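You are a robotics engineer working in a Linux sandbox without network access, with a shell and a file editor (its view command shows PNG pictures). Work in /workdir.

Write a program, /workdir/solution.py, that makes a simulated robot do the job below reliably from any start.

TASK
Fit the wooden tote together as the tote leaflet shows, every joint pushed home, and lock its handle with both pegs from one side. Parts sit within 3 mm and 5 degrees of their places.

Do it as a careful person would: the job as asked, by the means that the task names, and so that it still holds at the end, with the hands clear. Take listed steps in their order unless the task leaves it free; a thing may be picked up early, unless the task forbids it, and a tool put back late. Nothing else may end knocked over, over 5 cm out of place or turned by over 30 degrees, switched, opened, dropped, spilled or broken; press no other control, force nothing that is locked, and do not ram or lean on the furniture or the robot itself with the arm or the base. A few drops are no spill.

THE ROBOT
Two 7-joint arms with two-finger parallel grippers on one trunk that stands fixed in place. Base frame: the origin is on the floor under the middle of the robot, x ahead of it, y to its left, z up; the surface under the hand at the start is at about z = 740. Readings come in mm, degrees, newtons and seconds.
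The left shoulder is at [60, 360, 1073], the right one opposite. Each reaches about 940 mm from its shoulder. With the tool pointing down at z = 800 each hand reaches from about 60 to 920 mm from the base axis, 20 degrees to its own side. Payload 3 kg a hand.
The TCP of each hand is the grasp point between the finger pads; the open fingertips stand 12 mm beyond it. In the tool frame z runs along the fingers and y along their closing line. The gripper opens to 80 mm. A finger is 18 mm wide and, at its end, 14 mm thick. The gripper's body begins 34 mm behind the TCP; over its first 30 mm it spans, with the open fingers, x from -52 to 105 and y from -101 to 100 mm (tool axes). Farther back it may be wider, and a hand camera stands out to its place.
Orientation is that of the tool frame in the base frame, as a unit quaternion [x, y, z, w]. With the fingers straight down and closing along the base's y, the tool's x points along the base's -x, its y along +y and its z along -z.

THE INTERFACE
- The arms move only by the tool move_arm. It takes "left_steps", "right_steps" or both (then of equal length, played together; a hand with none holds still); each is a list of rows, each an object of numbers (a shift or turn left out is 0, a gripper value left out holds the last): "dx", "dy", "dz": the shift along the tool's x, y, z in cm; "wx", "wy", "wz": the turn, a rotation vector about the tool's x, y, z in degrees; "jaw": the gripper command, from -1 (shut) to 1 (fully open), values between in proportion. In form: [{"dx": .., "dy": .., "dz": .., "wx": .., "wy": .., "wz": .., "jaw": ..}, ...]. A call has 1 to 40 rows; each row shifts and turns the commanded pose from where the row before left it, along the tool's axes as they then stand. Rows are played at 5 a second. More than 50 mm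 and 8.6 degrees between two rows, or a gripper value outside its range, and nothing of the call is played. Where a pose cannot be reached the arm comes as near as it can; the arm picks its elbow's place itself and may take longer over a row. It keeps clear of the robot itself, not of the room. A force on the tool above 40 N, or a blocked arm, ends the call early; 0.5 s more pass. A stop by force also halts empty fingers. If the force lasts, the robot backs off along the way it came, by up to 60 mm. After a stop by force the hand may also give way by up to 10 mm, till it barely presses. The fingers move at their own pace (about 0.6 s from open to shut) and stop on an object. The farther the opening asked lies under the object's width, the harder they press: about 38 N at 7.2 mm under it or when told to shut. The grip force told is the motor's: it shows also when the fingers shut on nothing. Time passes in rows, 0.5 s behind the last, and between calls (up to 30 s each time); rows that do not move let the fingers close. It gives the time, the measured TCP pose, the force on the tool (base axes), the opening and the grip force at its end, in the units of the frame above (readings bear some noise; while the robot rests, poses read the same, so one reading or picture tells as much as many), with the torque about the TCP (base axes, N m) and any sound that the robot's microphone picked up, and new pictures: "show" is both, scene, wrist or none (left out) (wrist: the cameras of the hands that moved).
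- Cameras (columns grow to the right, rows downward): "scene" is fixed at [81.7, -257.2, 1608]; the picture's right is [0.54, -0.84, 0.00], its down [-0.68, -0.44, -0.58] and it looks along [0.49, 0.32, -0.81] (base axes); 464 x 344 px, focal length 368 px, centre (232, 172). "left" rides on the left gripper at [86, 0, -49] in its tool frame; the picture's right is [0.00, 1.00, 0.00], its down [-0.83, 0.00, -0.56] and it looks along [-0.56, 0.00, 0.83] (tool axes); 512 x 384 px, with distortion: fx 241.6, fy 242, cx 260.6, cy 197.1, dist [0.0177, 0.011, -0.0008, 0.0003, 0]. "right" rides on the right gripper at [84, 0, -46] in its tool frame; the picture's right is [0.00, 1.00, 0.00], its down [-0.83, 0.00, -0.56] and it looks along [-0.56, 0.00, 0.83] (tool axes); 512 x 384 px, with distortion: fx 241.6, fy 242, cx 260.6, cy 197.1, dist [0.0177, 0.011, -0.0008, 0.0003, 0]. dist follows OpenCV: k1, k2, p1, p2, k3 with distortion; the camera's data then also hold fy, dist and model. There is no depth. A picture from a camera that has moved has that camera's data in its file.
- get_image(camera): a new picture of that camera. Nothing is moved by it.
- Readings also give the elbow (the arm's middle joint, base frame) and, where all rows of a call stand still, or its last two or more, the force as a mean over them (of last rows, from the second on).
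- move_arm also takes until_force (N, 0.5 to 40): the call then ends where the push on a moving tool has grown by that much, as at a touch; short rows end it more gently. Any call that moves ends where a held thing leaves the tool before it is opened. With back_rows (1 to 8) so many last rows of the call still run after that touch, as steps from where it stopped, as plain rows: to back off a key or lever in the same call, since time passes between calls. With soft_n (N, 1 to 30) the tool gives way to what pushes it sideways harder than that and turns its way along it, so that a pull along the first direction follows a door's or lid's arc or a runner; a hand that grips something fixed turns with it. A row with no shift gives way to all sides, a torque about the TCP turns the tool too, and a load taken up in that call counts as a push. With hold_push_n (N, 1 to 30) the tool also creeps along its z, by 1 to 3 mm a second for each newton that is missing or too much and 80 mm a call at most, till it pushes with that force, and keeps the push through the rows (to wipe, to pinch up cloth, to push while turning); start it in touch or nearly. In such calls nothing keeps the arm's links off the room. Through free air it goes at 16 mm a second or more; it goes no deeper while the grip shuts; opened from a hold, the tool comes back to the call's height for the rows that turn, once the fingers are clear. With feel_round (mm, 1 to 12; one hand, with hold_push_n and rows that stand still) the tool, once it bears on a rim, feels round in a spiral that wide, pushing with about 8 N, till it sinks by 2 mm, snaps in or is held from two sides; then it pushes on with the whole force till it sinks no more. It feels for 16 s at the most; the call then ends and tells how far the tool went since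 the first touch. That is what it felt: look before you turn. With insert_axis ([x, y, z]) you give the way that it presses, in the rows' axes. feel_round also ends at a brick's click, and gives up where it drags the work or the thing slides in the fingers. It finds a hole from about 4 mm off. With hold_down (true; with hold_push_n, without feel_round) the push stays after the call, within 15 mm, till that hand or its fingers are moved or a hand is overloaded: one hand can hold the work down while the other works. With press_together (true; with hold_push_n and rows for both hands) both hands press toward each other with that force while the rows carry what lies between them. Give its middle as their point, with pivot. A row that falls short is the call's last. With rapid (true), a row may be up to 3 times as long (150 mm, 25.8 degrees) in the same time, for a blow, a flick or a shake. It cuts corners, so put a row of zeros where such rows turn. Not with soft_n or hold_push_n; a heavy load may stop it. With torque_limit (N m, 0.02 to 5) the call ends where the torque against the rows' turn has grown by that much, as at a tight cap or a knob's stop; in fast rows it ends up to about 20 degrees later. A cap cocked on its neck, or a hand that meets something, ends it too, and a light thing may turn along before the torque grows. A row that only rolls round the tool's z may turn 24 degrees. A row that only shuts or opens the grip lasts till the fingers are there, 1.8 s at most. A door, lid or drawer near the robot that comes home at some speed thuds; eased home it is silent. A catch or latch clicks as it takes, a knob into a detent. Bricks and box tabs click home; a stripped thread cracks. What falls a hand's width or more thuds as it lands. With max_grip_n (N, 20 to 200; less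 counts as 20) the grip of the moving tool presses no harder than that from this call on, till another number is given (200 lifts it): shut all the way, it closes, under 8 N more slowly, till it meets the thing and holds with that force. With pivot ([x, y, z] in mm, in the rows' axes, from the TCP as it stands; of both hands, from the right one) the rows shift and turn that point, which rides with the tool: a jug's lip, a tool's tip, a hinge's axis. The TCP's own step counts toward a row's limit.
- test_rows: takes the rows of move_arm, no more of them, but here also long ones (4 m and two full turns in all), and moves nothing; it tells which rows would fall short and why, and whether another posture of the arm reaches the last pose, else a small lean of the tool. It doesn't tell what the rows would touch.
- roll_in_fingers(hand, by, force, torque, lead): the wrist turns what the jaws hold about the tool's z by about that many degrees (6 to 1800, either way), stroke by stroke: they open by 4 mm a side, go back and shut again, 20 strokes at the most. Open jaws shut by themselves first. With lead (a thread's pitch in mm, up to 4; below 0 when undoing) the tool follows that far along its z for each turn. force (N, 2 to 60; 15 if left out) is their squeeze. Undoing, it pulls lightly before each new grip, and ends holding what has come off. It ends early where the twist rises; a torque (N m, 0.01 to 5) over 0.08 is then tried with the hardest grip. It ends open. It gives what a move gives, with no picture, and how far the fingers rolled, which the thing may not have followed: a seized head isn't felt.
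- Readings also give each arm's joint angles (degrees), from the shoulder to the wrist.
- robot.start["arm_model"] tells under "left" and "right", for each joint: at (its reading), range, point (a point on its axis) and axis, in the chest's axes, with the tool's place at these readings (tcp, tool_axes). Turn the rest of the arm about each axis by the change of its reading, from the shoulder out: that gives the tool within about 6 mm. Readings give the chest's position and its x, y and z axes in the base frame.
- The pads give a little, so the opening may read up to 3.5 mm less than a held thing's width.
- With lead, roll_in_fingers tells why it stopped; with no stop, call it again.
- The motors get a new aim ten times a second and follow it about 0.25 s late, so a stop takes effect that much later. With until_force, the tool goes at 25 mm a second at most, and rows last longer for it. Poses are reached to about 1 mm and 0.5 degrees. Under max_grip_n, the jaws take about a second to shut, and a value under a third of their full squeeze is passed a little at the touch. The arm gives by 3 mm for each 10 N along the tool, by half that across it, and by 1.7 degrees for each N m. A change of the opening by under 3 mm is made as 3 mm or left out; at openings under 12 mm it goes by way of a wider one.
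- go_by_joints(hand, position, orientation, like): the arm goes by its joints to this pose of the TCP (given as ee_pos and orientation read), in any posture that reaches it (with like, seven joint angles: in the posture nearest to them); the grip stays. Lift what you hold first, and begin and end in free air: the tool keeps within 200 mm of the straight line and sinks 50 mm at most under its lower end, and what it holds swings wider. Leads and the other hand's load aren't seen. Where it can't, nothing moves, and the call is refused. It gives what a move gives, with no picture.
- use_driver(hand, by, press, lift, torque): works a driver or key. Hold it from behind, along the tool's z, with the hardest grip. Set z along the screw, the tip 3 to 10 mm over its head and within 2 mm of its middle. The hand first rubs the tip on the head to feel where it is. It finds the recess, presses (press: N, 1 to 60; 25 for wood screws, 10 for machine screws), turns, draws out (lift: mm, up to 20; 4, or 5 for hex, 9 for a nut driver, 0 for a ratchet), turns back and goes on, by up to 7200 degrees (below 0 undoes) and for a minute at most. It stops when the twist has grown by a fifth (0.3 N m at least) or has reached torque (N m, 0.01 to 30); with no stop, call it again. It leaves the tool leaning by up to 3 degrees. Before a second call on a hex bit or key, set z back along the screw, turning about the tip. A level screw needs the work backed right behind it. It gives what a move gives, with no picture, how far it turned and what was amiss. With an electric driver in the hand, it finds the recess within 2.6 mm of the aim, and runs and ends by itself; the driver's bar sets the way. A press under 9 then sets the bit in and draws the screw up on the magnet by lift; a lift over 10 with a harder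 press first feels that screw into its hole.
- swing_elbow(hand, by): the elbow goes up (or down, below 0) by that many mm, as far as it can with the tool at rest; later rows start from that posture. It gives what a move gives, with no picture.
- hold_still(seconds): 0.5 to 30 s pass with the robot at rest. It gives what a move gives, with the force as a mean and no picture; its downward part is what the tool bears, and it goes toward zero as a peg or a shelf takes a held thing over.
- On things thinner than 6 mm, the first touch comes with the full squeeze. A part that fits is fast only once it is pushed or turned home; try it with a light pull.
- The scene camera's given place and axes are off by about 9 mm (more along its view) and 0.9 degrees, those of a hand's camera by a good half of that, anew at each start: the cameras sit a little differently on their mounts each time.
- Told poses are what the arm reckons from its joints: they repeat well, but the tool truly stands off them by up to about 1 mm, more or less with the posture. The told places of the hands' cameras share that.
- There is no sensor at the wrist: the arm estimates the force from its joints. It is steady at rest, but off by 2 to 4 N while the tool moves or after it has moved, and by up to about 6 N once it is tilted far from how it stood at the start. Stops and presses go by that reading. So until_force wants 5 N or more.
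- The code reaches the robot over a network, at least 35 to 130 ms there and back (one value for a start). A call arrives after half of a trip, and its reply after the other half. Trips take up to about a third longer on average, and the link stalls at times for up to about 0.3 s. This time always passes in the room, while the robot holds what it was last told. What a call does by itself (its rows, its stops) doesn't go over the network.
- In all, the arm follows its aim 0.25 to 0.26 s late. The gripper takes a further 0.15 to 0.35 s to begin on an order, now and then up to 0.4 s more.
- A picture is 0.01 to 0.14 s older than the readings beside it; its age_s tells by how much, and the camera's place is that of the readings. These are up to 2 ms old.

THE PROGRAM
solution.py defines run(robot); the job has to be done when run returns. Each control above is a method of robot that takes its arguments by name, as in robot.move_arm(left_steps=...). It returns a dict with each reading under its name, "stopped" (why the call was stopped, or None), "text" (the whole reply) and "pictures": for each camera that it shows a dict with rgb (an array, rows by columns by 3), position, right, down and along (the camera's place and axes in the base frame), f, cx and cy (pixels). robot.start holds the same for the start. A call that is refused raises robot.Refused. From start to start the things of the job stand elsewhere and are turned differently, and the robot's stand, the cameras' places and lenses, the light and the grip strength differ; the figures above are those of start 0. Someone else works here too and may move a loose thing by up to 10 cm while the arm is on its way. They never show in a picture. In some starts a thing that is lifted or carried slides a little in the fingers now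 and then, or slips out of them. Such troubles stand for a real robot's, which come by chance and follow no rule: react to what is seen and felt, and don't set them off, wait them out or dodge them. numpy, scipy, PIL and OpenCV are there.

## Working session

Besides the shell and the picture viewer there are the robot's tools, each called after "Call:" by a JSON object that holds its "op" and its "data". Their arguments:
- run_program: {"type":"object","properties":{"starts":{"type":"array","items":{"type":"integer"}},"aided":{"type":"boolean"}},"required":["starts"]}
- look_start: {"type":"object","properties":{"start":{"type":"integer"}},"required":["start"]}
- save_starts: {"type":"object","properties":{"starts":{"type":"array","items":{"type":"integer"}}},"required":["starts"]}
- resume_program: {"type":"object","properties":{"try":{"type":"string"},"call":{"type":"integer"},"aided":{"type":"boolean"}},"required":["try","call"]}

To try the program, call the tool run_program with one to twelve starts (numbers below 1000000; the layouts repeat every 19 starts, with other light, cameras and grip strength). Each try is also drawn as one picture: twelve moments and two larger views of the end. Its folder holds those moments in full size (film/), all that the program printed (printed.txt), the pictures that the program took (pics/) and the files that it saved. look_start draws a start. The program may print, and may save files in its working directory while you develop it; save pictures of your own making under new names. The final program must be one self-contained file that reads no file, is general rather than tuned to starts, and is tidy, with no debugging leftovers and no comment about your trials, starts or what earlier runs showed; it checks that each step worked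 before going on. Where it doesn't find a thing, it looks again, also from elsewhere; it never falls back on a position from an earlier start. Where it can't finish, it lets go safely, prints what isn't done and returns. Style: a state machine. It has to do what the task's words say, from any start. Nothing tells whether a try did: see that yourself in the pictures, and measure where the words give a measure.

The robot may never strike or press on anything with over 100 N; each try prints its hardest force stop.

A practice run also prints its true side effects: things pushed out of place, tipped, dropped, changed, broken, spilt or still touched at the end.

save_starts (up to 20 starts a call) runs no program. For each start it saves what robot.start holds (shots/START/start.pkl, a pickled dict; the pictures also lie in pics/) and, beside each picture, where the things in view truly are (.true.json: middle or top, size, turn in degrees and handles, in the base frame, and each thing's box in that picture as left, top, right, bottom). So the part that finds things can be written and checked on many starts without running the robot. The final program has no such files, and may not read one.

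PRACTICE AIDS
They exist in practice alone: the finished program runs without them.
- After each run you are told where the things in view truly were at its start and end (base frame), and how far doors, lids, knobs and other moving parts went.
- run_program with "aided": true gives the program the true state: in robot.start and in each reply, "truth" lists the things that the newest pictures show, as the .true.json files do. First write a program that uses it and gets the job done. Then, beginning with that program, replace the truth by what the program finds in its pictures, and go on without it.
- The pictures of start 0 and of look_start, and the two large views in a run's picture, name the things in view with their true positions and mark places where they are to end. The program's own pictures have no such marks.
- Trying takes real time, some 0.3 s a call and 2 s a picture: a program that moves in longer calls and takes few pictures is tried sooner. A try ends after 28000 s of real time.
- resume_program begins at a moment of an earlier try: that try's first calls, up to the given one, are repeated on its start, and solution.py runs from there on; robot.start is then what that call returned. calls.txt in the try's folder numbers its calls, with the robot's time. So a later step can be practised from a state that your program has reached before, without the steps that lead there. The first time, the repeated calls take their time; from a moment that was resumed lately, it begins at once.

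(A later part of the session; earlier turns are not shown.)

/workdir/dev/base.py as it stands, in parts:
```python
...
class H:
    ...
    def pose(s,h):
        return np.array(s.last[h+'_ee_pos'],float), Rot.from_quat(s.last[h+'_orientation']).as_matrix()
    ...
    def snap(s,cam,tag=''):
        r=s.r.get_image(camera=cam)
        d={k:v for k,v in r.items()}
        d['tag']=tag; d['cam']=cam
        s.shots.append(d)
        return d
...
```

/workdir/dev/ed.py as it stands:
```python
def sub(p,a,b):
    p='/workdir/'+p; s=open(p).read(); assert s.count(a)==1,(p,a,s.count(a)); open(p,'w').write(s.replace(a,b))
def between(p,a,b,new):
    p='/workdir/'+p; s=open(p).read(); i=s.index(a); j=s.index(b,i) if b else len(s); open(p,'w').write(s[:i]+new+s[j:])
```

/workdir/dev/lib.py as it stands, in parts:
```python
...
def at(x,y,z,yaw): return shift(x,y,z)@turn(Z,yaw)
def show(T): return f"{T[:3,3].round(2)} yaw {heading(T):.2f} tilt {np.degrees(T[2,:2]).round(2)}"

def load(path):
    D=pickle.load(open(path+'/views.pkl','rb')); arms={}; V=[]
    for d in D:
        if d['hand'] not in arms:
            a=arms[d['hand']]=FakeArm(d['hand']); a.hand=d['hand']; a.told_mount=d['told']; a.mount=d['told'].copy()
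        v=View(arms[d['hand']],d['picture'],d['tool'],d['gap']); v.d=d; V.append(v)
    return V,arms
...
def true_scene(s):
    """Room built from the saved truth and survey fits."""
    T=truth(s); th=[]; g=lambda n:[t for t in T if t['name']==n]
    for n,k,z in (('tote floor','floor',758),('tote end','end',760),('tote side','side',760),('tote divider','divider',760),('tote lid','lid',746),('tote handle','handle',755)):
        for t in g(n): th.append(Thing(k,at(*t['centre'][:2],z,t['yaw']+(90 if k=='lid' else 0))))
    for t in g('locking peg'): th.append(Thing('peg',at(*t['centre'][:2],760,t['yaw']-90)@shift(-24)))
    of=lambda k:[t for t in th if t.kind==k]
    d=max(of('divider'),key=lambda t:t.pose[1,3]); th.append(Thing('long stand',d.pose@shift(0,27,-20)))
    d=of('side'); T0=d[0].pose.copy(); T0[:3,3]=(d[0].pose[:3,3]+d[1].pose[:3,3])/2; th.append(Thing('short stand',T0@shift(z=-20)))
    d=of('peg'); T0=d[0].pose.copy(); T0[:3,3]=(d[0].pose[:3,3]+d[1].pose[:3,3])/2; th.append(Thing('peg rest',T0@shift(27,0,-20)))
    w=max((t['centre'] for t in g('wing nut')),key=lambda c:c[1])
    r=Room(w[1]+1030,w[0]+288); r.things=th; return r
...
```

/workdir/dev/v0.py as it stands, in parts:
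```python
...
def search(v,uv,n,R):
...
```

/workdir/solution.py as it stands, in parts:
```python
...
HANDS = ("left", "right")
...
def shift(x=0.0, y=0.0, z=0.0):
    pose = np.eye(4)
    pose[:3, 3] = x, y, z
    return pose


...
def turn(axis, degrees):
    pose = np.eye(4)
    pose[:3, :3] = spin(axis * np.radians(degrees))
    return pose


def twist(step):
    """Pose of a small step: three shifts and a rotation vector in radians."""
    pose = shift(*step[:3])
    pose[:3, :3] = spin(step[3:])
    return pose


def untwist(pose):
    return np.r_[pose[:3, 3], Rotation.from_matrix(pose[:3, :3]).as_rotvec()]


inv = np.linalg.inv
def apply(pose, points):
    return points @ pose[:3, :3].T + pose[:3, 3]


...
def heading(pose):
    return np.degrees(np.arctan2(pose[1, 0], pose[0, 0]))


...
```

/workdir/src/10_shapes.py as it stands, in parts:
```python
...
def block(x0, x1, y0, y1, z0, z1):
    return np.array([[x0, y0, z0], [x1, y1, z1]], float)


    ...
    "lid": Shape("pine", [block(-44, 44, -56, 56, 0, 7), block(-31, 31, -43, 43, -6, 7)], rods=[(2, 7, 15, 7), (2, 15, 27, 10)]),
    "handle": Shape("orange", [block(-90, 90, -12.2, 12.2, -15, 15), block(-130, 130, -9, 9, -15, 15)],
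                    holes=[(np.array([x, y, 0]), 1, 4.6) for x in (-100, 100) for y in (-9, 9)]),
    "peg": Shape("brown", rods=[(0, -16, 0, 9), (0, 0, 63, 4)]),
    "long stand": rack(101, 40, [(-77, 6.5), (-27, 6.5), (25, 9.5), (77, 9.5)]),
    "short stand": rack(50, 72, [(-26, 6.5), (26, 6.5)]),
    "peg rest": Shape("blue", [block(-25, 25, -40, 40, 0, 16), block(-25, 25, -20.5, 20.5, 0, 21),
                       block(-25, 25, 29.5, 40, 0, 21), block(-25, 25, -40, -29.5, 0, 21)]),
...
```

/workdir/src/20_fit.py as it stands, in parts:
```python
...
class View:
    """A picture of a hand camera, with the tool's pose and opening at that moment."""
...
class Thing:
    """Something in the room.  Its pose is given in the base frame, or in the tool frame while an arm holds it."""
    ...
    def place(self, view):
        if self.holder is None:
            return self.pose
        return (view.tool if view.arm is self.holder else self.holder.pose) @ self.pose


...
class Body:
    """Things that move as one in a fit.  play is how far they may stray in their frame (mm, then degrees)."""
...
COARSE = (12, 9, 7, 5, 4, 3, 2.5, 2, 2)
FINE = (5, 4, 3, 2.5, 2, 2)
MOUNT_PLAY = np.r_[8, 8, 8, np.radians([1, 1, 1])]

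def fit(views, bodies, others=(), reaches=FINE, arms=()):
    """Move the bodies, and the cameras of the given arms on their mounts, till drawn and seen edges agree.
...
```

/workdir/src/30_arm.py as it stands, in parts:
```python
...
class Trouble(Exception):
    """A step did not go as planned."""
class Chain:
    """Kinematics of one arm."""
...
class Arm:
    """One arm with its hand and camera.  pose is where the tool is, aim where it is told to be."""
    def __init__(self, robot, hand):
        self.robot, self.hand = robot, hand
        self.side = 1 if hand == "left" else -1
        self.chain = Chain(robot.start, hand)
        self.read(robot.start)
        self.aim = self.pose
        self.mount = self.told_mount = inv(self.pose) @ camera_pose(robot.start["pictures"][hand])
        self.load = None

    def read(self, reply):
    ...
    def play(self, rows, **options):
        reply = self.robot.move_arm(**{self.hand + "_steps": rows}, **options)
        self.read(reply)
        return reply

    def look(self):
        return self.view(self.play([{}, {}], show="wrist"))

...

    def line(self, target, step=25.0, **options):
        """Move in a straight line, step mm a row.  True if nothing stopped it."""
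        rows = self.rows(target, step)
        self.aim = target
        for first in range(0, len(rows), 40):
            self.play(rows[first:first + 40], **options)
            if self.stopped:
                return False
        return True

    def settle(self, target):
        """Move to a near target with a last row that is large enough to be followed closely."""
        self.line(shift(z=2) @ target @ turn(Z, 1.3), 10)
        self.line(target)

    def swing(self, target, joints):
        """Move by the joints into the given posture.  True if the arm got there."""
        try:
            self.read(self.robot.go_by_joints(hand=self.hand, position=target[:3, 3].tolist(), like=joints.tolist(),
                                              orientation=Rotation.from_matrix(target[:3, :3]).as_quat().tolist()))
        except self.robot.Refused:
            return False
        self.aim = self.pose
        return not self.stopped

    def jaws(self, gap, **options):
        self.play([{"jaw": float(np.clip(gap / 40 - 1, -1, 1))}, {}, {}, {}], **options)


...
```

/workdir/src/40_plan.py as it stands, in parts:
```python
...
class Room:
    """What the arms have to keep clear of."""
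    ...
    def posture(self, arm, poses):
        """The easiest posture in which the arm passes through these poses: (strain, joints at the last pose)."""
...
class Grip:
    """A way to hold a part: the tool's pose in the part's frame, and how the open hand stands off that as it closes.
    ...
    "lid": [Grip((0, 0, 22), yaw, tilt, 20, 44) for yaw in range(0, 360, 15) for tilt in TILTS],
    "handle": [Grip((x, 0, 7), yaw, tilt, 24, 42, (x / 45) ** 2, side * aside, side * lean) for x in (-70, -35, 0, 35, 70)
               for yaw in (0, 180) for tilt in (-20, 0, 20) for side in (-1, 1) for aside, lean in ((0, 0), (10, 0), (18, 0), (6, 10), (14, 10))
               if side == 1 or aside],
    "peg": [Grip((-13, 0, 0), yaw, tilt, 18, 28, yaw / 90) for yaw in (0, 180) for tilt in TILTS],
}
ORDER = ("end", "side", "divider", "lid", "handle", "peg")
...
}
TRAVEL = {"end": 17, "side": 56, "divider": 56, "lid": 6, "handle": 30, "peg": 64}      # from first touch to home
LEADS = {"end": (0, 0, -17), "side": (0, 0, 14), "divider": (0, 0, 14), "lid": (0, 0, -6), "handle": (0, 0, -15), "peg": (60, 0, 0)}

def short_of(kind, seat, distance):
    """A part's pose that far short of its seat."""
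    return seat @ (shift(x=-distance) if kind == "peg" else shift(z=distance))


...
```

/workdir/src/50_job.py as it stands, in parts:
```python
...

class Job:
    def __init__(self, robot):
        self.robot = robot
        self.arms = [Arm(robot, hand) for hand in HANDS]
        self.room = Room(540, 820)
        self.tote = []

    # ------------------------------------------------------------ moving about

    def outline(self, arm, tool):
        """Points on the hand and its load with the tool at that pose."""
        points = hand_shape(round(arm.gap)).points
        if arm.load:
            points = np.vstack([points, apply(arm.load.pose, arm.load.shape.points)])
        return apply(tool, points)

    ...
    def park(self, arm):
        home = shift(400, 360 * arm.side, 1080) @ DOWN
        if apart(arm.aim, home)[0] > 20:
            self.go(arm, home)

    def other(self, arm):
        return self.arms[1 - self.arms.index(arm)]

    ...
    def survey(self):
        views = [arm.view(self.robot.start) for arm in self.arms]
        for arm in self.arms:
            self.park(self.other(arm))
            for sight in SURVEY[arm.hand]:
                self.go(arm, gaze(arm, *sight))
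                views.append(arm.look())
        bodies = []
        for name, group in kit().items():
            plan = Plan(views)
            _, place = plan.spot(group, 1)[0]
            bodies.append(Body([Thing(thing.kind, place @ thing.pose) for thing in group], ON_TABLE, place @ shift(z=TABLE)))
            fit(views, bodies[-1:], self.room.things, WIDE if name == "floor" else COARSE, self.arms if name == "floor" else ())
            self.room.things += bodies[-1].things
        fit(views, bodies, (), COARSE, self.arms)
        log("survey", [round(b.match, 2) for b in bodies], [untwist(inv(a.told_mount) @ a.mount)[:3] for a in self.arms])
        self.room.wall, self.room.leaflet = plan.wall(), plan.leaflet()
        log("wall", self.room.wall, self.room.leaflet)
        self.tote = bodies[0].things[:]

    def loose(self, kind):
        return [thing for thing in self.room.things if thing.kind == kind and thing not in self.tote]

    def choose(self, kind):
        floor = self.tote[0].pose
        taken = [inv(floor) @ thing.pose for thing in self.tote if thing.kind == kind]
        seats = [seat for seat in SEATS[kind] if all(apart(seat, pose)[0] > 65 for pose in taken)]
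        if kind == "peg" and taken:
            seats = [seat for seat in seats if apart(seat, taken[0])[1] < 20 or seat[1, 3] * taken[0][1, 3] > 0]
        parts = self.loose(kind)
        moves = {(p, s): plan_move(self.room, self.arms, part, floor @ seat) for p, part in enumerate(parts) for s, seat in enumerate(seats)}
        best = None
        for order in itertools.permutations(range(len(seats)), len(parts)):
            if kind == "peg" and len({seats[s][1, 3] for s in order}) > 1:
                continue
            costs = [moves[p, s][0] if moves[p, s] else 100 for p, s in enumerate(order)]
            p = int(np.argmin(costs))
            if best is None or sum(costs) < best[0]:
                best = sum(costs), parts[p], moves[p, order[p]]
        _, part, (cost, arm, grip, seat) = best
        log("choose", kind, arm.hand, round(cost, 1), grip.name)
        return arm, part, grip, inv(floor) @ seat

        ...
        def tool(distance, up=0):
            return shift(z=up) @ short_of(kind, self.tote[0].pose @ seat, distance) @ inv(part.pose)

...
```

```bash
cd /workdir && cat > tmp/p.py <<'E'
import sys; sys.path.insert(0,'dev')
from ed import *
sub('src/10_shapes.py','block(-90, 90, -12.2, 12.2, -15, 15)','block(-90, 90, -12.9, 12.9, -12, 12)')
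sub('src/20_fit.py','np.r_[8, 8, 8, np.radians([1, 1, 1])]','np.r_[6, 6, 12, np.radians([1, 1, 1])]')
sub('src/40_plan.py','yaw, tilt, 18, 28, yaw / 90) for yaw in (0, 180)','yaw, tilt, 18, 28, (180 - yaw) / 30) for yaw in (0, 180)')
sub('src/40_plan.py','yaw, tilt, 24, 42,','yaw, tilt, 26, 42,')
sub('src/40_plan.py','''TRAVEL = {"end": 17, "side": 56, "divider": 56, "lid": 6, "handle": 30, "peg": 64}      # from first touch to home
''','''TRAVEL = {"end": 17, "side": 56, "divider": 56, "lid": 6, "handle": 30, "peg": 63}      # from first touch to home
CATCHES = {"end": (17,), "side": (56, 28), "divider": (56, 28), "lid": (6,), "handle": (30,), "peg": (63, 42, 24)}
''')
between('src/50_job.py','class Job:','    # ------------------------------------------------------------ moving about','''IN_HAND = np.array([4, 1, 4, 1, 4, 1])
ON_STAND = np.array([5, 5, 1, 0.5, 0.5, 4])
NUDGED = np.array([5, 5, 1, 0.3, 0.3, 3])


class Job:
    """The state machine.  Each state is a method that returns the next state."""

    def __init__(self, robot):
        self.robot = robot
        self.arms = [Arm(robot, hand) for hand in HANDS]
        self.room = Room(540, 820)
        self.tote = []
        self.arm = self.part = self.grip = self.seat = None

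    def run(self, state):
        while state:
            snapshot(self, state)
            state = state()

''')
sub('src/50_job.py','''        self.tote = bodies[0].things[:]
''','''        self.tote = bodies[0].things[:]
        return self.choose
''')
sub('src/50_job.py','''    def choose(self, kind):
''','''    def choose(self):
        kind = next((kind for kind in ORDER if self.loose(kind)), None)
        if kind is None:
            return self.finish
''')
between('src/50_job.py','        _, part, (cost, arm, grip, seat) = best',None,'''        _, self.part, move = best
        if move is None:
            raise Trouble(f"no way to bring the {kind}")
        cost, self.arm, self.grip, seat = move
        self.seat = inv(floor) @ seat
        log("choose", kind, self.arm.hand, round(cost, 1), self.grip.name)
        return self.fetch

    # ------------------------------------------------------------ taking a part

    def fetch(self):
        arm, part, grip = self.arm, self.part, self.grip
        self.park(self.other(arm))
        arm.jaws(grip.opening)
        _, joints = self.room.posture(arm, [shift(z=up) @ part.pose @ grip.onset for up in (0, 90)])
        self.travel(arm, shift(z=90) @ part.pose @ grip.onset, joints)
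        views = []
        for up in (90, 35):
            if views:
                arm.line(shift(z=up) @ part.pose @ grip.onset)
            views.append(arm.look())
            body = Body([part], ON_STAND)
            fit(views, [body], self.room.things, COARSE)
            log("  see", part.kind, views[-1].id, told(body), check(part))
            if body.match < 0.6:
                raise Trouble(f"the {part.kind} is not where it was")
        if not arm.line(part.pose @ grip.onset, 10, until_force=12):
            raise Trouble(f"the fingers met something at the {part.kind}")
        arm.jaws(0)
        log("  gap", arm.gap, arm.force)
        if abs(arm.gap - grip.width) > 3:
            raise Trouble(f"the fingers missed the {part.kind}")
        part.pose, part.holder, arm.load = inv(grip.tool), arm, part
        if not (arm.line(shift(z=40) @ arm.aim, 10) and arm.line(shift(z=50) @ arm.aim)):
            raise Trouble(f"the {part.kind} stuck as it was lifted")
        self.in_hand(arm, arm.look())
        return self.bring

    def in_hand(self, arm, view):
        part = arm.load
        body = Body([part], IN_HAND, np.eye(4))
        fit([view], [body], self.room.things, COARSE)
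        log("  in hand", view.id, told(body), arm.gap)
        if arm.gap < self.grip.width - 4:
            raise Trouble(f"the {part.kind} slipped out")

    # ------------------------------------------------------------ fitting a part

    def sight(self, views):
        views.append(self.arm.look())
        self.in_hand(self.arm, views[-1])
        tote = Body(self.tote, NUDGED)
        fit(views, [tote], self.room.things, COARSE if len(views) == 1 else FINE)
        log("  tote", told(tote), check(self.tote[0]))
        if tote.match < 0.6:
            raise Trouble("the tote is not where it was")

    def tool_for(self, distance, up=0):
        """The tool's pose with the held part that far short of its seat."""
        return shift(z=up) @ short_of(self.part.kind, self.tote[0].pose @ self.seat, distance) @ inv(self.part.pose)

    def bring(self):
        travel = TRAVEL[self.part.kind]
        _, joints = self.room.posture(self.arm, [self.tool_for(0), self.tool_for(travel, 40)])
        self.travel(self.arm, self.tool_for(travel + (25 if self.part.kind == "peg" else 5), 50), joints)
        return self.align

    def align(self):
        arm, hover = self.arm, TRAVEL[self.part.kind] + (6 if self.part.kind == "peg" else 12)
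        views = []
        self.sight(views)
        arm.settle(self.tool_for(hover))
        for _ in range(2):
            self.sight(views)
            miss = untwist(inv(arm.pose) @ self.tool_for(hover))
            log("  askew", miss * [1, 1, 1, 57, 57, 57])
            if np.degrees(np.linalg.norm(miss[3:])) < 0.3:
                break
            arm.settle(arm.aim @ twist(miss))
        return self.insert

    def joint_axes(self):
        """Columns: along the joint, across it, and out of it."""
        axes = (self.tote[0].pose @ self.seat)[:3, :3]
        return axes @ np.array([Y, Z, -X]).T if self.part.kind == "peg" else axes

    def tip(self):
        """How far the leading end of the held part stands from home, in the joint's axes."""
        lead = np.array(LEADS[self.part.kind])
        return (apply(self.arm.pose @ self.part.pose, lead) - apply(self.tote[0].pose @ self.seat, lead)) @ self.joint_axes()

    def insert(self):
        arm, kind, axes = self.arm, self.part.kind, self.joint_axes()
        for distance in (6, 3):
            arm.line(shift(*axes @ ((0, 0, TRAVEL[kind] + distance) - self.tip() + BIAS.get(kind, 0))) @ arm.aim, 8)
        home, idle = shift(*axes[:, 2] * -self.tip()[2]) @ arm.aim, arm.rest()
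        log("    from", self.tip())

        def advance(depth, path=((0, 0),), step=5):
            """Aim the tip at that depth, along a path of shifts aside.  True if it got there freely."""
            nonlocal home
            arm.path([shift(*axes @ (*aside, depth)) @ home for aside in path], step)
            push = (arm.rest() - idle) @ axes
            log("    ", depth, path[-1], self.tip(), push.round(1))
            return not arm.stopped and self.tip()[2] < depth + 1.6 and push[2] < 4

        for catch in CATCHES[kind]:
            depth = catch - 3.7
            if not (advance(depth) or any(advance(depth, [(x, 0), (x, 2.5), (x, -2.5), (x, 0)], 0.9) for x in (0, 1.3, -1.3, 2.6, -2.6))):
                raise Trouble(f"the {kind} did not go in")
            home = shift(*(arm.aim[:3, 3] - home[:3, 3] - depth * axes[:, 2])) @ home
            if not advance(max(depth - 5, 1.5)):
                log("    NOT FREE")
        if not advance(max(self.grip.short, 2)):
            log("    NOT FREE")
        if not self.grip.short:
            advance(-8 if kind != "peg" else -2)
            if self.tip()[2] > 2:
                raise Trouble(f"the {kind} did not go home")
            arm.line(shift(*axes[:, 2] * (8 if kind != "peg" else 2)) @ arm.aim, 4)
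        return self.release

    def release(self):
        arm, part = self.arm, self.part
        arm.jaws(self.grip.width + 8)
        part.pose, part.holder, arm.load = self.tote[0].pose @ self.seat, None, None
        self.tote.append(part)
        arm.line(shift(z=70) @ arm.aim, 15)
        view, body, rest = arm.look(), Body([part], np.array([2, 2, 5, 2, 2, 2])), Body(self.tote[:-1], NUDGED)
        fit([view], [body, rest], self.room.things, COARSE)
        log("  seated", view.id, told(body), told(rest), check(part))
        part.pose = self.tote[0].pose @ self.seat
        return self.choose

    def finish(self):
        for arm in self.arms:
            self.park(arm)
''')
between('src/30_arm.py','    def line(self','    def settle','''    def path(self, targets, step=25.0, **options):
        """Move in straight lines through the targets, step mm a row.  True if nothing stopped it."""
        rows = []
        for target in targets:
            rows += self.rows(target, step)
            self.aim = target
        for first in range(0, len(rows), 40):
            self.play(rows[first:first + 40], **options)
            if self.stopped:
                return False
        return True

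    def line(self, target, step=25.0, **options):
        return self.path([target], step, **options)

    def rest(self):
        """Stand still for a moment and give the force on the tool."""
        stopped = self.stopped
        self.play([{}, {}])
        self.stopped = stopped
        return self.force

''')
between('src/30_arm.py','        self.line(shift(z=2) @ target','    def swing','''        return self.path([shift(z=2) @ target @ turn(Z, 1.3)], 10) and self.line(target)

''')
E
python tmp/p.py
cat > dev/log.py <<'E'
# ---- dev instrumentation
import pickle as _pk, time as _tm, traceback as _tb, base64 as _b64
_LOG=open('log.txt','w'); _VIEWS=[]; _T0=_tm.time(); _N=[0]; _TRUE={}; _SNAP={}; BIAS={}; _NOW=[0]
np.set_printoptions(precision=2,suppress=True,linewidth=220)
def log(*a): print(*a,file=_LOG,flush=True)
def show(T): return f"{T[:3,3].round(2)} yaw {heading(T):.2f} tilt {np.degrees(T[2,:2]).round(2)}"
def told(b): return f"m {b.match:.2f}/{b.count} {(untwist(inv(b.first)@b.frame)*[1,1,1,57,57,57]).round(1)}"
_NAMES={'peg':'locking peg','long stand':'long board stand','short stand':'short board stand','peg rest':'peg rest'}
def check(t):
    P=t.pose if t.holder is None else t.holder.pose@t.pose
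    c=apply(P,t.shape.bounds.mean(0)); L=[np.array(x['centre']) for x in _TRUE.get('now',[]) if x['name']==_NAMES.get(t.kind,'tote '+t.kind)]
    return 'true-est '+str(min((p-c for p in L),key=np.linalg.norm).round(1)) if L else ''
_view0=Arm.view
def _view(self,reply):
    v=_view0(self,reply)
    v.id=len(_VIEWS); p=dict(reply['pictures'][self.hand]); p['rgb']=cv2.imencode('.png',p['rgb'])[1]
    tr=reply.get('truth'); _TRUE['now']=tr if isinstance(tr,list) else sum((x if isinstance(x,list) else x.get('things',[]) for x in tr.values()),[]) if tr else []
    _VIEWS.append(dict(hand=self.hand,picture=p,tool=v.tool,gap=self.gap,told=self.told_mount,mount=getattr(self,'mount',self.told_mount).copy(),joints=self.joints,truth=_TRUE['now'],t=reply.get('time_s'),
        things=[(t.kind,t.place(v)) for t in _JOB[0].room.things] if _JOB else []))
    return v
Arm.view=_view; _JOB=[]
def dump(): _pk.dump(_VIEWS,open('views.pkl','wb')); _pk.dump(_SNAP,open('snap.pkl','wb'))
_read0=Arm.read
def _read(self,reply):
    _read0(self,reply); _NOW[0]=reply['time_s']; self.torque=np.array(reply[self.hand+'_ft_torque'])
    t=reply.get('text','')
    for l in t.split('\n'):
        if 'click' in l or 'thud' in l or 'sound' in l: log('    SOUND',l[:200])
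    if reply.get('stopped'): log('    STOP',self.hand,reply['stopped'][:150])
Arm.read=_read
def snapshot(J,state):
    _JOB[:]=[J]; T=J.room.things
    log(f'== {state.__name__} t={_NOW[0]} real={_tm.time()-_T0:.0f}')
    ix=lambda t: T.index(t) if t in T else None
    _SNAP[_NOW[0]]=dict(state=state.__name__,wall=(J.room.wall,J.room.leaflet),tote=[ix(t) for t in J.tote],part=ix(J.part),seat=J.seat,
        grip=J.grip and dict(vars(J.grip)),arm=J.arm and J.arms.index(J.arm),
        things=[(t.kind,t.pose,t.holder and J.arms.index(t.holder)) for t in T],
        arms=[dict(aim=a.aim,mount=a.mount,told_mount=a.told_mount,chain=dict(vars(a.chain)),load=ix(a.load)) for a in J.arms])
def restore(robot,blob):
    S=_pk.loads(_b64.b64decode(blob)); J=Job.__new__(Job); J.robot=robot; J.arms=[]
    for h,d in zip(HANDS,S['arms']):
        a=Arm.__new__(Arm); a.robot,a.hand,a.side=robot,h,1 if h=='left' else -1; a.read(robot.start); vars(a).update(d)
        a.chain=Chain.__new__(Chain); vars(a.chain).update(d['chain']); J.arms.append(a)
    A=J.arms; Job.__init__(J,robot,A) if Job.__init__.__code__.co_argcount>2 else None
    J.room=Room(*S['wall']); T=J.room.things=[Thing(k,p,None if h is None else A[h]) for k,p,h in S['things']]
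    g=lambda i: None if i is None else T[i]
    for a in A: a.load=g(a.load)
    J.tote=[T[i] for i in S['tote']]; J.part=g(S['part']); J.seat=S['seat']; J.arm=None if S['arm'] is None else A[S['arm']]; J.grip=None
    if S['grip']: J.grip=Grip.__new__(Grip); vars(J.grip).update(S['grip'])
    _JOB[:]=[J]
    return J,getattr(J,S['state'])
E
cat > dev/main.py <<'E'
def run(robot):
    try:
        if BLOB: J,st=restore(robot,BLOB)
        else: J=Job(robot); st=J.survey
        if 'experiment' in globals(): experiment(J,st)
        else: J.run(st)
    except Exception: log(_tb.format_exc())
    log('END',_NOW[0]); dump()
E
cat > dev/build.py <<'E'
"""build.py [extra.py] [run time]"""
import sys,glob,pickle,base64,os
os.chdir('/workdir'); a=sys.argv[1:]
s=''.join(open(f).read() for f in sorted(glob.glob('src/*.py')))+open('dev/log.py').read()
if a and a[0].endswith('.py'): s+=open(a.pop(0)).read()
blob=None
if a:
    S=pickle.load(open(f'runs/{a[0]}/snap.pkl','rb')); t=min(S,key=lambda t:abs(t-float(a[1]))); blob=base64.b64encode(pickle.dumps(S[t])).decode()
    print(S[t]['state'],t,min((l.split() for l in open(f'runs/{a[0]}/calls.txt')),key=lambda l:abs(float(l[1])-t)))
open('solution.py','w').write(s+f'BLOB={blob!r}\n'+open('dev/main.py').read()); compile(open('solution.py').read(),'s','exec')
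E
python - <<'E'
import sys; sys.path.insert(0,'/workdir/dev')
from ed import *
sub('dev/lib.py',"        v=View(arms[d['hand']],d['picture']","        if d['picture']['rgb'].ndim<3: d['picture']['rgb']=cv2.imdecode(d['picture']['rgb'],1)\n        v=View(arms[d['hand']],d['picture']")
E
echo "BIAS.update(end=np.array([0,1.3,0]),side=np.array([0,-1.2,0]),divider=np.array([0,1.2,0]),lid=np.array([1.5,1.5,0]),handle=np.array([0,1.2,0]))" > dev/e8.py; python dev/build.py dev/e8.py
```

```text
(no output)
```

Call:
{"op": "run_program", "data": {"starts": [0,1,2,4], "aided": true}}

```text
start 0: the program ran to its end; ended at 101 s after 62 calls; force stops 0; side effects: tote end2 is still touched; picture: runs/015_start0/film.png
truly, at the start (base frame, mm): tote floor middle [545.0, 138.0, 749.0], turned -162.0 degrees; tote end middle [641.0, 558.0, 819.0], turned -26.0 degrees; tote side middle [651.0, -138.0, 788.0], turned -87.0 degrees; tote divider middle [595.0, 465.0, 788.0], turned -26.0 degrees; locking peg middle [466.0, -100.0, 760.0], turned 88.0 degrees; tote end middle [618.0, 511.0, 819.0], turned -26.0 degrees; tote side middle [703.0, -136.0, 788.0], turned -87.0 degrees; tote divider middle [572.0, 420.0, 788.0], turned -26.0 degrees; locking peg middle [465.0, -149.0, 760.0], turned 88.0 degrees; tote lid middle [759.0, 242.0, 756.0], turned 6.0 degrees; tote handle middle [776.0, -18.0, 755.0], turned 90.0 degrees; wing nut middle [559.0, -380.0, 752.0], turned 110.0 degrees; round spacer middle [632.0, -385.0, 750.0], turned 90.0 degrees; round spacer middle [702.0, -385.0, 750.0], turned 90.0 degrees; short board stand middle [677.0, -137.0, 758.0], turned 3.0 degrees; wing nut middle [559.0, -455.0, 752.0], turned 110.0 degrees
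truly, at the end (base frame, mm): tote floor middle [545.0, 138.0, 749.0], turned -162.0 degrees; tote end middle [641.0, 558.0, 819.0], turned -26.0 degrees; tote side middle [651.0, -138.0, 788.0], turned -87.0 degrees; locking peg middle [466.0, -100.0, 760.0], turned 88.0 degrees; tote end middle [452.0, 109.0, 834.0], turned -72.0 degrees; tote side middle [703.0, -136.0, 788.0], turned -87.0 degrees; locking peg middle [465.0, -149.0, 760.0], turned 88.0 degrees; tote lid middle [759.0, 242.0, 756.0], turned 6.0 degrees; tote handle middle [776.0, -18.0, 755.0], turned 90.0 degrees; peg rest middle [468.0, -125.0, 750.0], turned -92.0 degrees; short board stand middle [677.0, -137.0, 758.0], turned 3.0 degrees; wing nut middle [559.0, -380.0, 752.0], turned 110.0 degrees; wing nut middle [559.0, -455.0, 752.0], turned 110.0 degrees; round spacer middle [632.0, -385.0, 750.0], turned 90.0 degrees; round spacer middle [632.0, -455.0, 750.0], turned 90.0 degrees; long board stand middle [607.0, 489.0, 758.0], turned -116.0 degrees

start 1: the program ran to its end; ended at 97 s after 57 calls; force stops 0; side effects: tote end2 is still touched; picture: runs/015_start1/film.png
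truly, at the start (base frame, mm): tote floor middle [518.0, 209.0, 749.0], turned 64.0 degrees; tote end middle [528.0, 658.0, 819.0], turned 6.0 degrees; tote side middle [645.0, -41.0, 788.0], turned -88.0 degrees; tote divider middle [538.0, 554.0, 788.0], turned 6.0 degrees; locking peg middle [478.0, 4.0, 760.0], turned 88.0 degrees; tote end middle [533.0, 606.0, 819.0], turned 6.0 degrees; tote side middle [697.0, -39.0, 788.0], turned -88.0 degrees; tote divider middle [543.0, 505.0, 788.0], turned 6.0 degrees; locking peg middle [476.0, -44.0, 760.0], turned 88.0 degrees; tote lid middle [749.0, 299.0, 756.0], turned -45.0 degrees; tote handle middle [800.0, -78.0, 755.0], turned 84.0 degrees; wing nut middle [559.0, -280.0, 752.0], turned 110.0 degrees; round spacer middle [632.0, -285.0, 750.0], turned 90.0 degrees; wing nut middle [559.0, -355.0, 752.0], turned 110.0 degrees; peg rest middle [480.0, -20.0, 750.0], turned -92.0 degrees; round spacer middle [632.0, -355.0, 750.0], turned 90.0 degrees
truly, at the end (base frame, mm): tote floor middle [518.0, 209.0, 749.0], turned 64.0 degrees; tote end middle [528.0, 658.0, 819.0], turned 6.0 degrees; tote side middle [645.0, -41.0, 788.0], turned -88.0 degrees; tote divider middle [538.0, 554.0, 788.0], turned 6.0 degrees; locking peg middle [478.0, 4.0, 760.0], turned 88.0 degrees; tote end middle [474.0, 119.0, 834.0], turned -26.0 degrees; tote side middle [697.0, -39.0, 788.0], turned -88.0 degrees; tote divider middle [543.0, 505.0, 788.0], turned 6.0 degrees; locking peg middle [476.0, -44.0, 760.0], turned 88.0 degrees; tote lid middle [749.0, 299.0, 756.0], turned -45.0 degrees; tote handle middle [800.0, -78.0, 755.0], turned 84.0 degrees; peg rest middle [480.0, -20.0, 750.0], turned -92.0 degrees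; short board stand middle [671.0, -40.0, 758.0], turned 2.0 degrees; wing nut middle [559.0, -355.0, 752.0], turned 110.0 degrees; wing nut middle [559.0, -280.0, 752.0], turned 110.0 degrees; round spacer middle [632.0, -355.0, 750.0], turned 90.0 degrees

start 2: the program ran to its end; ended at 102 s after 62 calls; force stops 0; side effects: tote end2 is still touched; picture: runs/015_start2/film.png
truly, at the start (base frame, mm): tote floor middle [440.0, 216.0, 749.0], turned 27.0 degrees; tote end middle [607.0, 651.0, 819.0], turned -21.0 degrees; tote side middle [644.0, -5.0, 788.0], turned -88.0 degrees; tote divider middle [570.0, 554.0, 788.0], turned -21.0 degrees; locking peg middle [496.0, 10.0, 760.0], turned 74.0 degrees; tote end middle [589.0, 603.0, 819.0], turned -21.0 degrees; tote side middle [696.0, -4.0, 788.0], turned -88.0 degrees; tote divider middle [552.0, 508.0, 788.0], turned -21.0 degrees; locking peg middle [482.0, -37.0, 760.0], turned 74.0 degrees; tote lid middle [736.0, 364.0, 756.0], turned -28.0 degrees; tote handle middle [761.0, 24.0, 755.0], turned -93.0 degrees; wing nut middle [559.0, -280.0, 752.0], turned 110.0 degrees; round spacer middle [632.0, -285.0, 750.0], turned 90.0 degrees; round spacer middle [702.0, -285.0, 750.0], turned 90.0 degrees; peg rest middle [492.0, -15.0, 750.0], turned -106.0 degrees; wing nut middle [559.0, -355.0, 752.0], turned 110.0 degrees
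truly, at the end (base frame, mm): tote floor middle [440.0, 215.0, 749.0], turned 27.0 degrees; tote end middle [607.0, 651.0, 819.0], turned -21.0 degrees; tote side middle [644.0, -5.0, 788.0], turned -88.0 degrees; tote divider middle [570.0, 554.0, 788.0], turned -21.0 degrees; locking peg middle [496.0, 10.0, 760.0], turned 74.0 degrees; tote end middle [528.0, 259.0, 834.0], turned 118.0 degrees; tote side middle [696.0, -4.0, 788.0], turned -88.0 degrees; tote divider middle [552.0, 508.0, 788.0], turned -21.0 degrees; locking peg middle [482.0, -37.0, 760.0], turned 74.0 degrees; tote lid middle [736.0, 364.0, 756.0], turned -28.0 degrees; tote handle middle [761.0, 24.0, 755.0], turned -93.0 degrees; peg rest middle [492.0, -15.0, 750.0], turned -106.0 degrees; short board stand middle [670.0, -4.0, 758.0], turned 2.0 degrees; long board stand middle [580.0, 580.0, 758.0], turned -111.0 degrees; wing nut middle [559.0, -355.0, 752.0], turned 110.0 degrees; wing nut middle [559.0, -280.0, 752.0], turned 110.0 degrees

start 4: the program ran to its end; ended at 98 s after 60 calls; force stops 0; side effects: tote end2 is still touched; picture: runs/015_start4/film.png
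truly, at the start (base frame, mm): tote floor middle [561.0, 33.0, 749.0], turned -47.0 degrees; tote end middle [586.0, 491.0, 819.0], turned 0.0 degrees; tote side middle [650.0, -221.0, 788.0], turned -91.0 degrees; tote divider middle [586.0, 387.0, 788.0], turned 0.0 degrees; locking peg middle [555.0, -185.0, 760.0], turned 79.0 degrees; tote end middle [586.0, 439.0, 819.0], turned 0.0 degrees; tote side middle [702.0, -222.0, 788.0], turned -91.0 degrees; tote divider middle [585.0, 337.0, 788.0], turned 0.0 degrees; locking peg middle [546.0, -233.0, 760.0], turned 79.0 degrees; tote lid middle [742.0, 276.0, 756.0], turned -13.0 degrees; tote handle middle [798.0, -22.0, 755.0], turned -88.0 degrees; wing nut middle [559.0, -430.0, 752.0], turned 110.0 degrees; round spacer middle [632.0, -435.0, 750.0], turned 90.0 degrees; peg rest middle [554.0, -210.0, 750.0], turned -101.0 degrees; wing nut middle [559.0, -505.0, 752.0], turned 110.0 degrees; short board stand middle [676.0, -222.0, 758.0], turned -1.0 degrees
truly, at the end (base frame, mm): tote floor middle [562.0, 33.0, 749.0], turned -47.0 degrees; tote end middle [586.0, 491.0, 819.0], turned 0.0 degrees; tote side middle [650.0, -221.0, 788.0], turned -91.0 degrees; tote divider middle [586.0, 387.0, 788.0], turned 0.0 degrees; locking peg middle [555.0, -185.0, 760.0], turned 79.0 degrees; tote end middle [496.0, 105.0, 834.0], turned -137.0 degrees; tote side middle [702.0, -222.0, 788.0], turned -91.0 degrees; locking peg middle [546.0, -233.0, 760.0], turned 79.0 degrees; tote lid middle [742.0, 276.0, 756.0], turned -13.0 degrees; tote handle middle [798.0, -22.0, 755.0], turned -88.0 degrees; long board stand middle [586.0, 414.0, 758.0], turned -90.0 degrees; peg rest middle [554.0, -210.0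, 750.0], turned -101.0 degrees; wing nut middle [559.0, -430.0, 752.0], turned 110.0 degrees; wing nut middle [559.0, -505.0, 752.0], turned 110.0 degrees; short board stand middle [676.0, -222.0, 758.0], turned -1.0 degrees; round spacer middle [632.0, -435.0, 750.0], turned 90.0 degrees
```

```bash
cd /workdir && for s in 0 1 2 4; do grep -v '^  File\|^    [a-z]* .*(\|\^\^' runs/015_start$s/log.txt | cut -c1-150| tail -n +9; done
```

```text
  gap 59.9 [0.2 0.8 1.7]
  in hand 10 m 0.92/279 [ 0.1  0.4 -0.3  0.3  0.   0. ] 59.9
== bring t=58.5 real=53
== align t=63.7 real=61
  in hand 11 m 0.93/279 [ 0.1 -0.  -0.1 -0.  -0.   0. ] 59.9
  tote m 0.95/114 [ 0.5  0.  -0.3  0.   0.   0. ] true-est [ 0.  -0.2 -0.2]
  in hand 12 m 0.94/279 [-0.  0. -0.  0.  0. -0.] 59.9
  tote m 0.96/162 [ 0.1  0.2 -0.2  0.1 -0.  -0.1] true-est [ 0. -0.  0.]
  askew [-0.62 -0.57 -0.09  0.03 -0.4  -0.07]
  in hand 13 m 0.93/279 [-0. -0.  0.  0.  0.  0.] 59.9
  tote m 0.96/224 [-0.  -0.1 -0.2  0.1 -0.   0. ] true-est [ 0.  -0.1  0.2]
  askew [-0.34  0.05  0.4  -0.41  0.2   0.25]
== insert t=72.6 real=73
    from [ 0.07  0.9  20.3 ]
Traceback (most recent call last):
<run_path>.Trouble: the end did not go in

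END 100.5
  gap 59.8 [ 2.1 -0.9 -0.4]
  in hand 10 m 0.87/278 [-0.1 -0.6  0.4  0.2  0.1 -0.3] 59.8
== bring t=58.2 real=52
== align t=63.9 real=62
  in hand 11 m 0.85/278 [ 0.1 -0.   0.   0.  -0.1 -0. ] 59.8
  tote m 0.83/167 [ 0.2 -0.5 -0.1  0.  -0.2 -0.1] true-est [-0.4  0.6 -0.1]
  in hand 12 m 0.87/278 [ 0.  0.  0.  0. -0. -0.] 59.8
  tote m 0.88/272 [ 0.1  0.   0.4  0.  -0.2  0. ] true-est [-0.4  0.6 -0.5]
  askew [ 1.   -0.19  0.18 -0.18 -0.11 -0.14]
== insert t=68.5 real=69
    from [ 0.29  1.15 20.38]
Traceback (most recent call last):
<run_path>.Trouble: the end did not go in

END 97.0
  gap 59.9 [-0.8  1.7  3.7]
  in hand 10 m 0.85/280 [-0.3 -0.2  0.1 -0.2  0.1 -0. ] 59.9
== bring t=56.5 real=53
== align t=64.8 real=66
  in hand 11 m 0.91/280 [ 0.1  0.   0.1  0.1 -0.2 -0.1] 59.9
  tote m 0.93/167 [-0.2  0.1  0.  -0.  -0.1  0. ] true-est [ 0.4  0.4 -0.1]
  in hand 12 m 0.89/280 [-0.1  0.   0.1  0.   0.1  0. ] 59.9
  tote m 0.96/272 [ 0.  -0.1  0.2 -0.  -0.1 -0. ] true-est [ 0.5  0.3 -0.2]
  askew [-0.05  0.18  0.48 -0.15 -0.15 -0.22]
  in hand 13 m 0.89/280 [ 0.  0.  0.  0. -0.  0.] 59.9
  tote m 0.97/377 [ 0.   0.   0.1 -0.  -0.1  0. ] true-est [ 0.5  0.3 -0.3]
  askew [ 0.17  0.19 -0.68  0.27 -0.03 -0.25]
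== insert t=73.8 real=78
    from [ 0.47  0.74 19.71]
Traceback (most recent call last):
<run_path>.Trouble: the end did not go in

END 102.1
  gap 59.9 [ 0.4 -0.9  2.2]
  in hand 10 m 0.86/278 [ 0.8  0.2 -0.2  0.2  0.2 -0. ] 59.9
== bring t=56.5 real=52
== align t=62.7 real=60
  in hand 11 m 0.92/278 [-0.1 -0.1  0.1 -0.  -0.1 -0. ] 59.9
  tote m 0.97/167 [-0.1  0.   0.1 -0.   0.1  0. ] true-est [-0.5  0.9  0. ]
  in hand 12 m 0.87/278 [ 0.   0.1 -0.   0.1  0.   0. ] 59.9
  tote m 0.98/272 [-0.1 -0.   0.1 -0.   0.1  0. ] true-est [-0.6  1.  -0.1]
  askew [ 0.16 -0.32 -0.94 -0.06 -0.26 -0.37]
  in hand 13 m 0.89/278 [-0. -0.  0. -0.  0. -0.] 59.9
  tote m 0.98/378 [-0.  -0.   0.2 -0.   0.1  0. ] true-est [-0.6  1.  -0.3]
  askew [ 0.27 -0.53  0.43  0.02  0.1   0.14]
== insert t=70.1 real=70
    from [-0.3   1.49 20.13]
Traceback (most recent call last):
<run_path>.Trouble: the end did not go in

END 98.4
```

```bash
cd /workdir && for s in 0 1 2 4; do grep -A7 '^    from' runs/015_start$s/log.txt | cut -c1-150; done; cat runs/015_start0/calls.txt | sed -n 1,45p | tr '\n' ';'
```

```text
    from [ 0.07  0.9  20.3 ]
     13.3 (0, 0) [ 0.18  1.47 17.19] [-1.7 -1.1 10.4]
     13.3 (0, 0) [ 0.44  1.76 17.19] [-1.5 -1.7 10. ]
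     13.3 (1.3, 0) [ 0.9   1.98 17.09] [-2.9 -0.9 10.2]
     13.3 (-1.3, 0) [ 0.53  2.07 17.3 ] [ 1.8 -2.1  7.7]
     13.3 (2.6, 0) [ 1.62  2.29 16.99] [-1.6 -1.8 11.2]
     13.3 (-2.6, 0) [-0.05  2.32 17.31] [ 3.1 -0.7  7.9]
Traceback (most recent call last):
Traceback (most recent call last):
Traceback (most recent call last):
Traceback (most recent call last):
1 1.9 s go_by_joints;2 2.6 s move_arm;3 4.3 s go_by_joints;4 5.2 s move_arm;5 6.2 s move_arm;6 8.4 s go_by_joints;7 9.9 s move_arm;8 10.9 s move_arm;9 13.6 s go_by_joints;10 14.4 s move_arm;11 15.4 s move_arm;12 17.6 s go_by_joints;13 18.4 s move_arm;14 21.1 s go_by_joints;15 21.9 s move_arm;16 22.9 s move_arm;17 25.0 s go_by_joints;18 25.8 s move_arm;19 26.8 s move_arm;20 29.6 s go_by_joints;21 30.4 s move_arm;22 31.4 s move_arm;23 41.1 s go_by_joints;24 41.9 s move_arm;25 43.3 s move_arm;26 47.1 s go_by_joints;27 47.9 s move_arm;28 48.9 s move_arm;29 50.2 s move_arm;30 51.1 s move_arm;31 53.2 s move_arm;32 55.0 s move_arm;33 56.4 s move_arm;34 57.4 s move_arm;35 58.5 s move_arm;36 60.0 s move_arm;37 62.1 s go_by_joints;38 63.7 s move_arm;39 64.7 s move_arm;40 66.4 s move_arm;41 67.2 s move_arm;42 68.2 s move_arm;43 69.1 s move_arm;44 69.9 s move_arm;45 70.9 s move_arm;
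```

```bash
cd /workdir && cat > tmp/p.py <<'E'
import sys; sys.path.insert(0,'dev')
from ed import *
between('src/50_job.py','        def advance(','        return self.release','''        def advance(*stops):
            """Aim the tip at these places in turn.  True if it got to the last one freely."""
            arm.path([shift(*axes @ stop) @ home for stop in stops], 5, rest=2)
            push = (arm.force - idle) @ axes
            log("    ", np.array(stops[-1]), self.tip(), push.round(1), (arm.torque - torque0) @ axes)
            return not arm.stopped and self.tip()[2] < stops[-1][2] + 1.6 and push[2] < 4

        aside = np.zeros(2)
        for catch in CATCHES[kind]:
            stops = []
            for tap in aside + TAPS * TAP_PITCH[kind]:
                if advance(*stops, (*tap, catch + 2), (*tap, catch - 3.7)) and advance((*tap, max(catch - 9, 1.5))):
                    break
                stops = [(*tap, catch + 3)]
            else:
                raise Trouble(f"the {kind} did not go in")
            aside = tap
        if not advance((*aside, max(self.grip.short, 2))):
            log("    NOT FREE")
        if not self.grip.short:
            advance((*aside, -8 if kind != "peg" else -2))
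            if self.tip()[2] > 2:
                raise Trouble(f"the {kind} did not go home")
            advance((*aside, 0))
''')
sub('src/50_job.py','''        log("    from", self.tip())
''','''        log("    from", self.tip()); torque0 = arm.torque
''')
sub('src/50_job.py','''class Job:''','''TAPS = np.array([(0, 0), (0, 1), (0, -1), (1, 0.5), (-1, -0.5), (1, -0.5), (-1, 0.5), (0, 2), (0, -2),
                 (2, 0), (-2, 0), (1, 1.5), (-1, -1.5), (1, -1.5), (-1, 1.5)])
TAP_PITCH = {"end": (1.3, 0.7), "side": (1.1, 0.7), "divider": (1.1, 0.7), "lid": (1.1, 1.1), "handle": (1, 0.7), "peg": (0.8, 0.9)}


class Job:''')
sub('src/30_arm.py','def path(self, targets, step=25.0, **options)','def path(self, targets, step=25.0, rest=0, **options)')
sub('src/30_arm.py','''            self.aim = target
        for first''','''            self.aim = target
        rows += [{}] * rest
        for first''')
E
python tmp/p.py; python dev/build.py
cat > dev/brief.py <<'E'
import sys,re,glob
for d in sorted(glob.glob(f'/workdir/runs/{sys.argv[1]}*')):
    print('#',d.split('/')[-1]); pat=sys.argv[2] if len(sys.argv)>2 else 'choose |Trouble|Error|STOP|SOUND|END|NOT'
    for l in open(d+'/log.txt'):
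        if re.search(pat,l) and not l.startswith('== choose'): print(l.rstrip()[:170])
E
```

```text
(no output)
```

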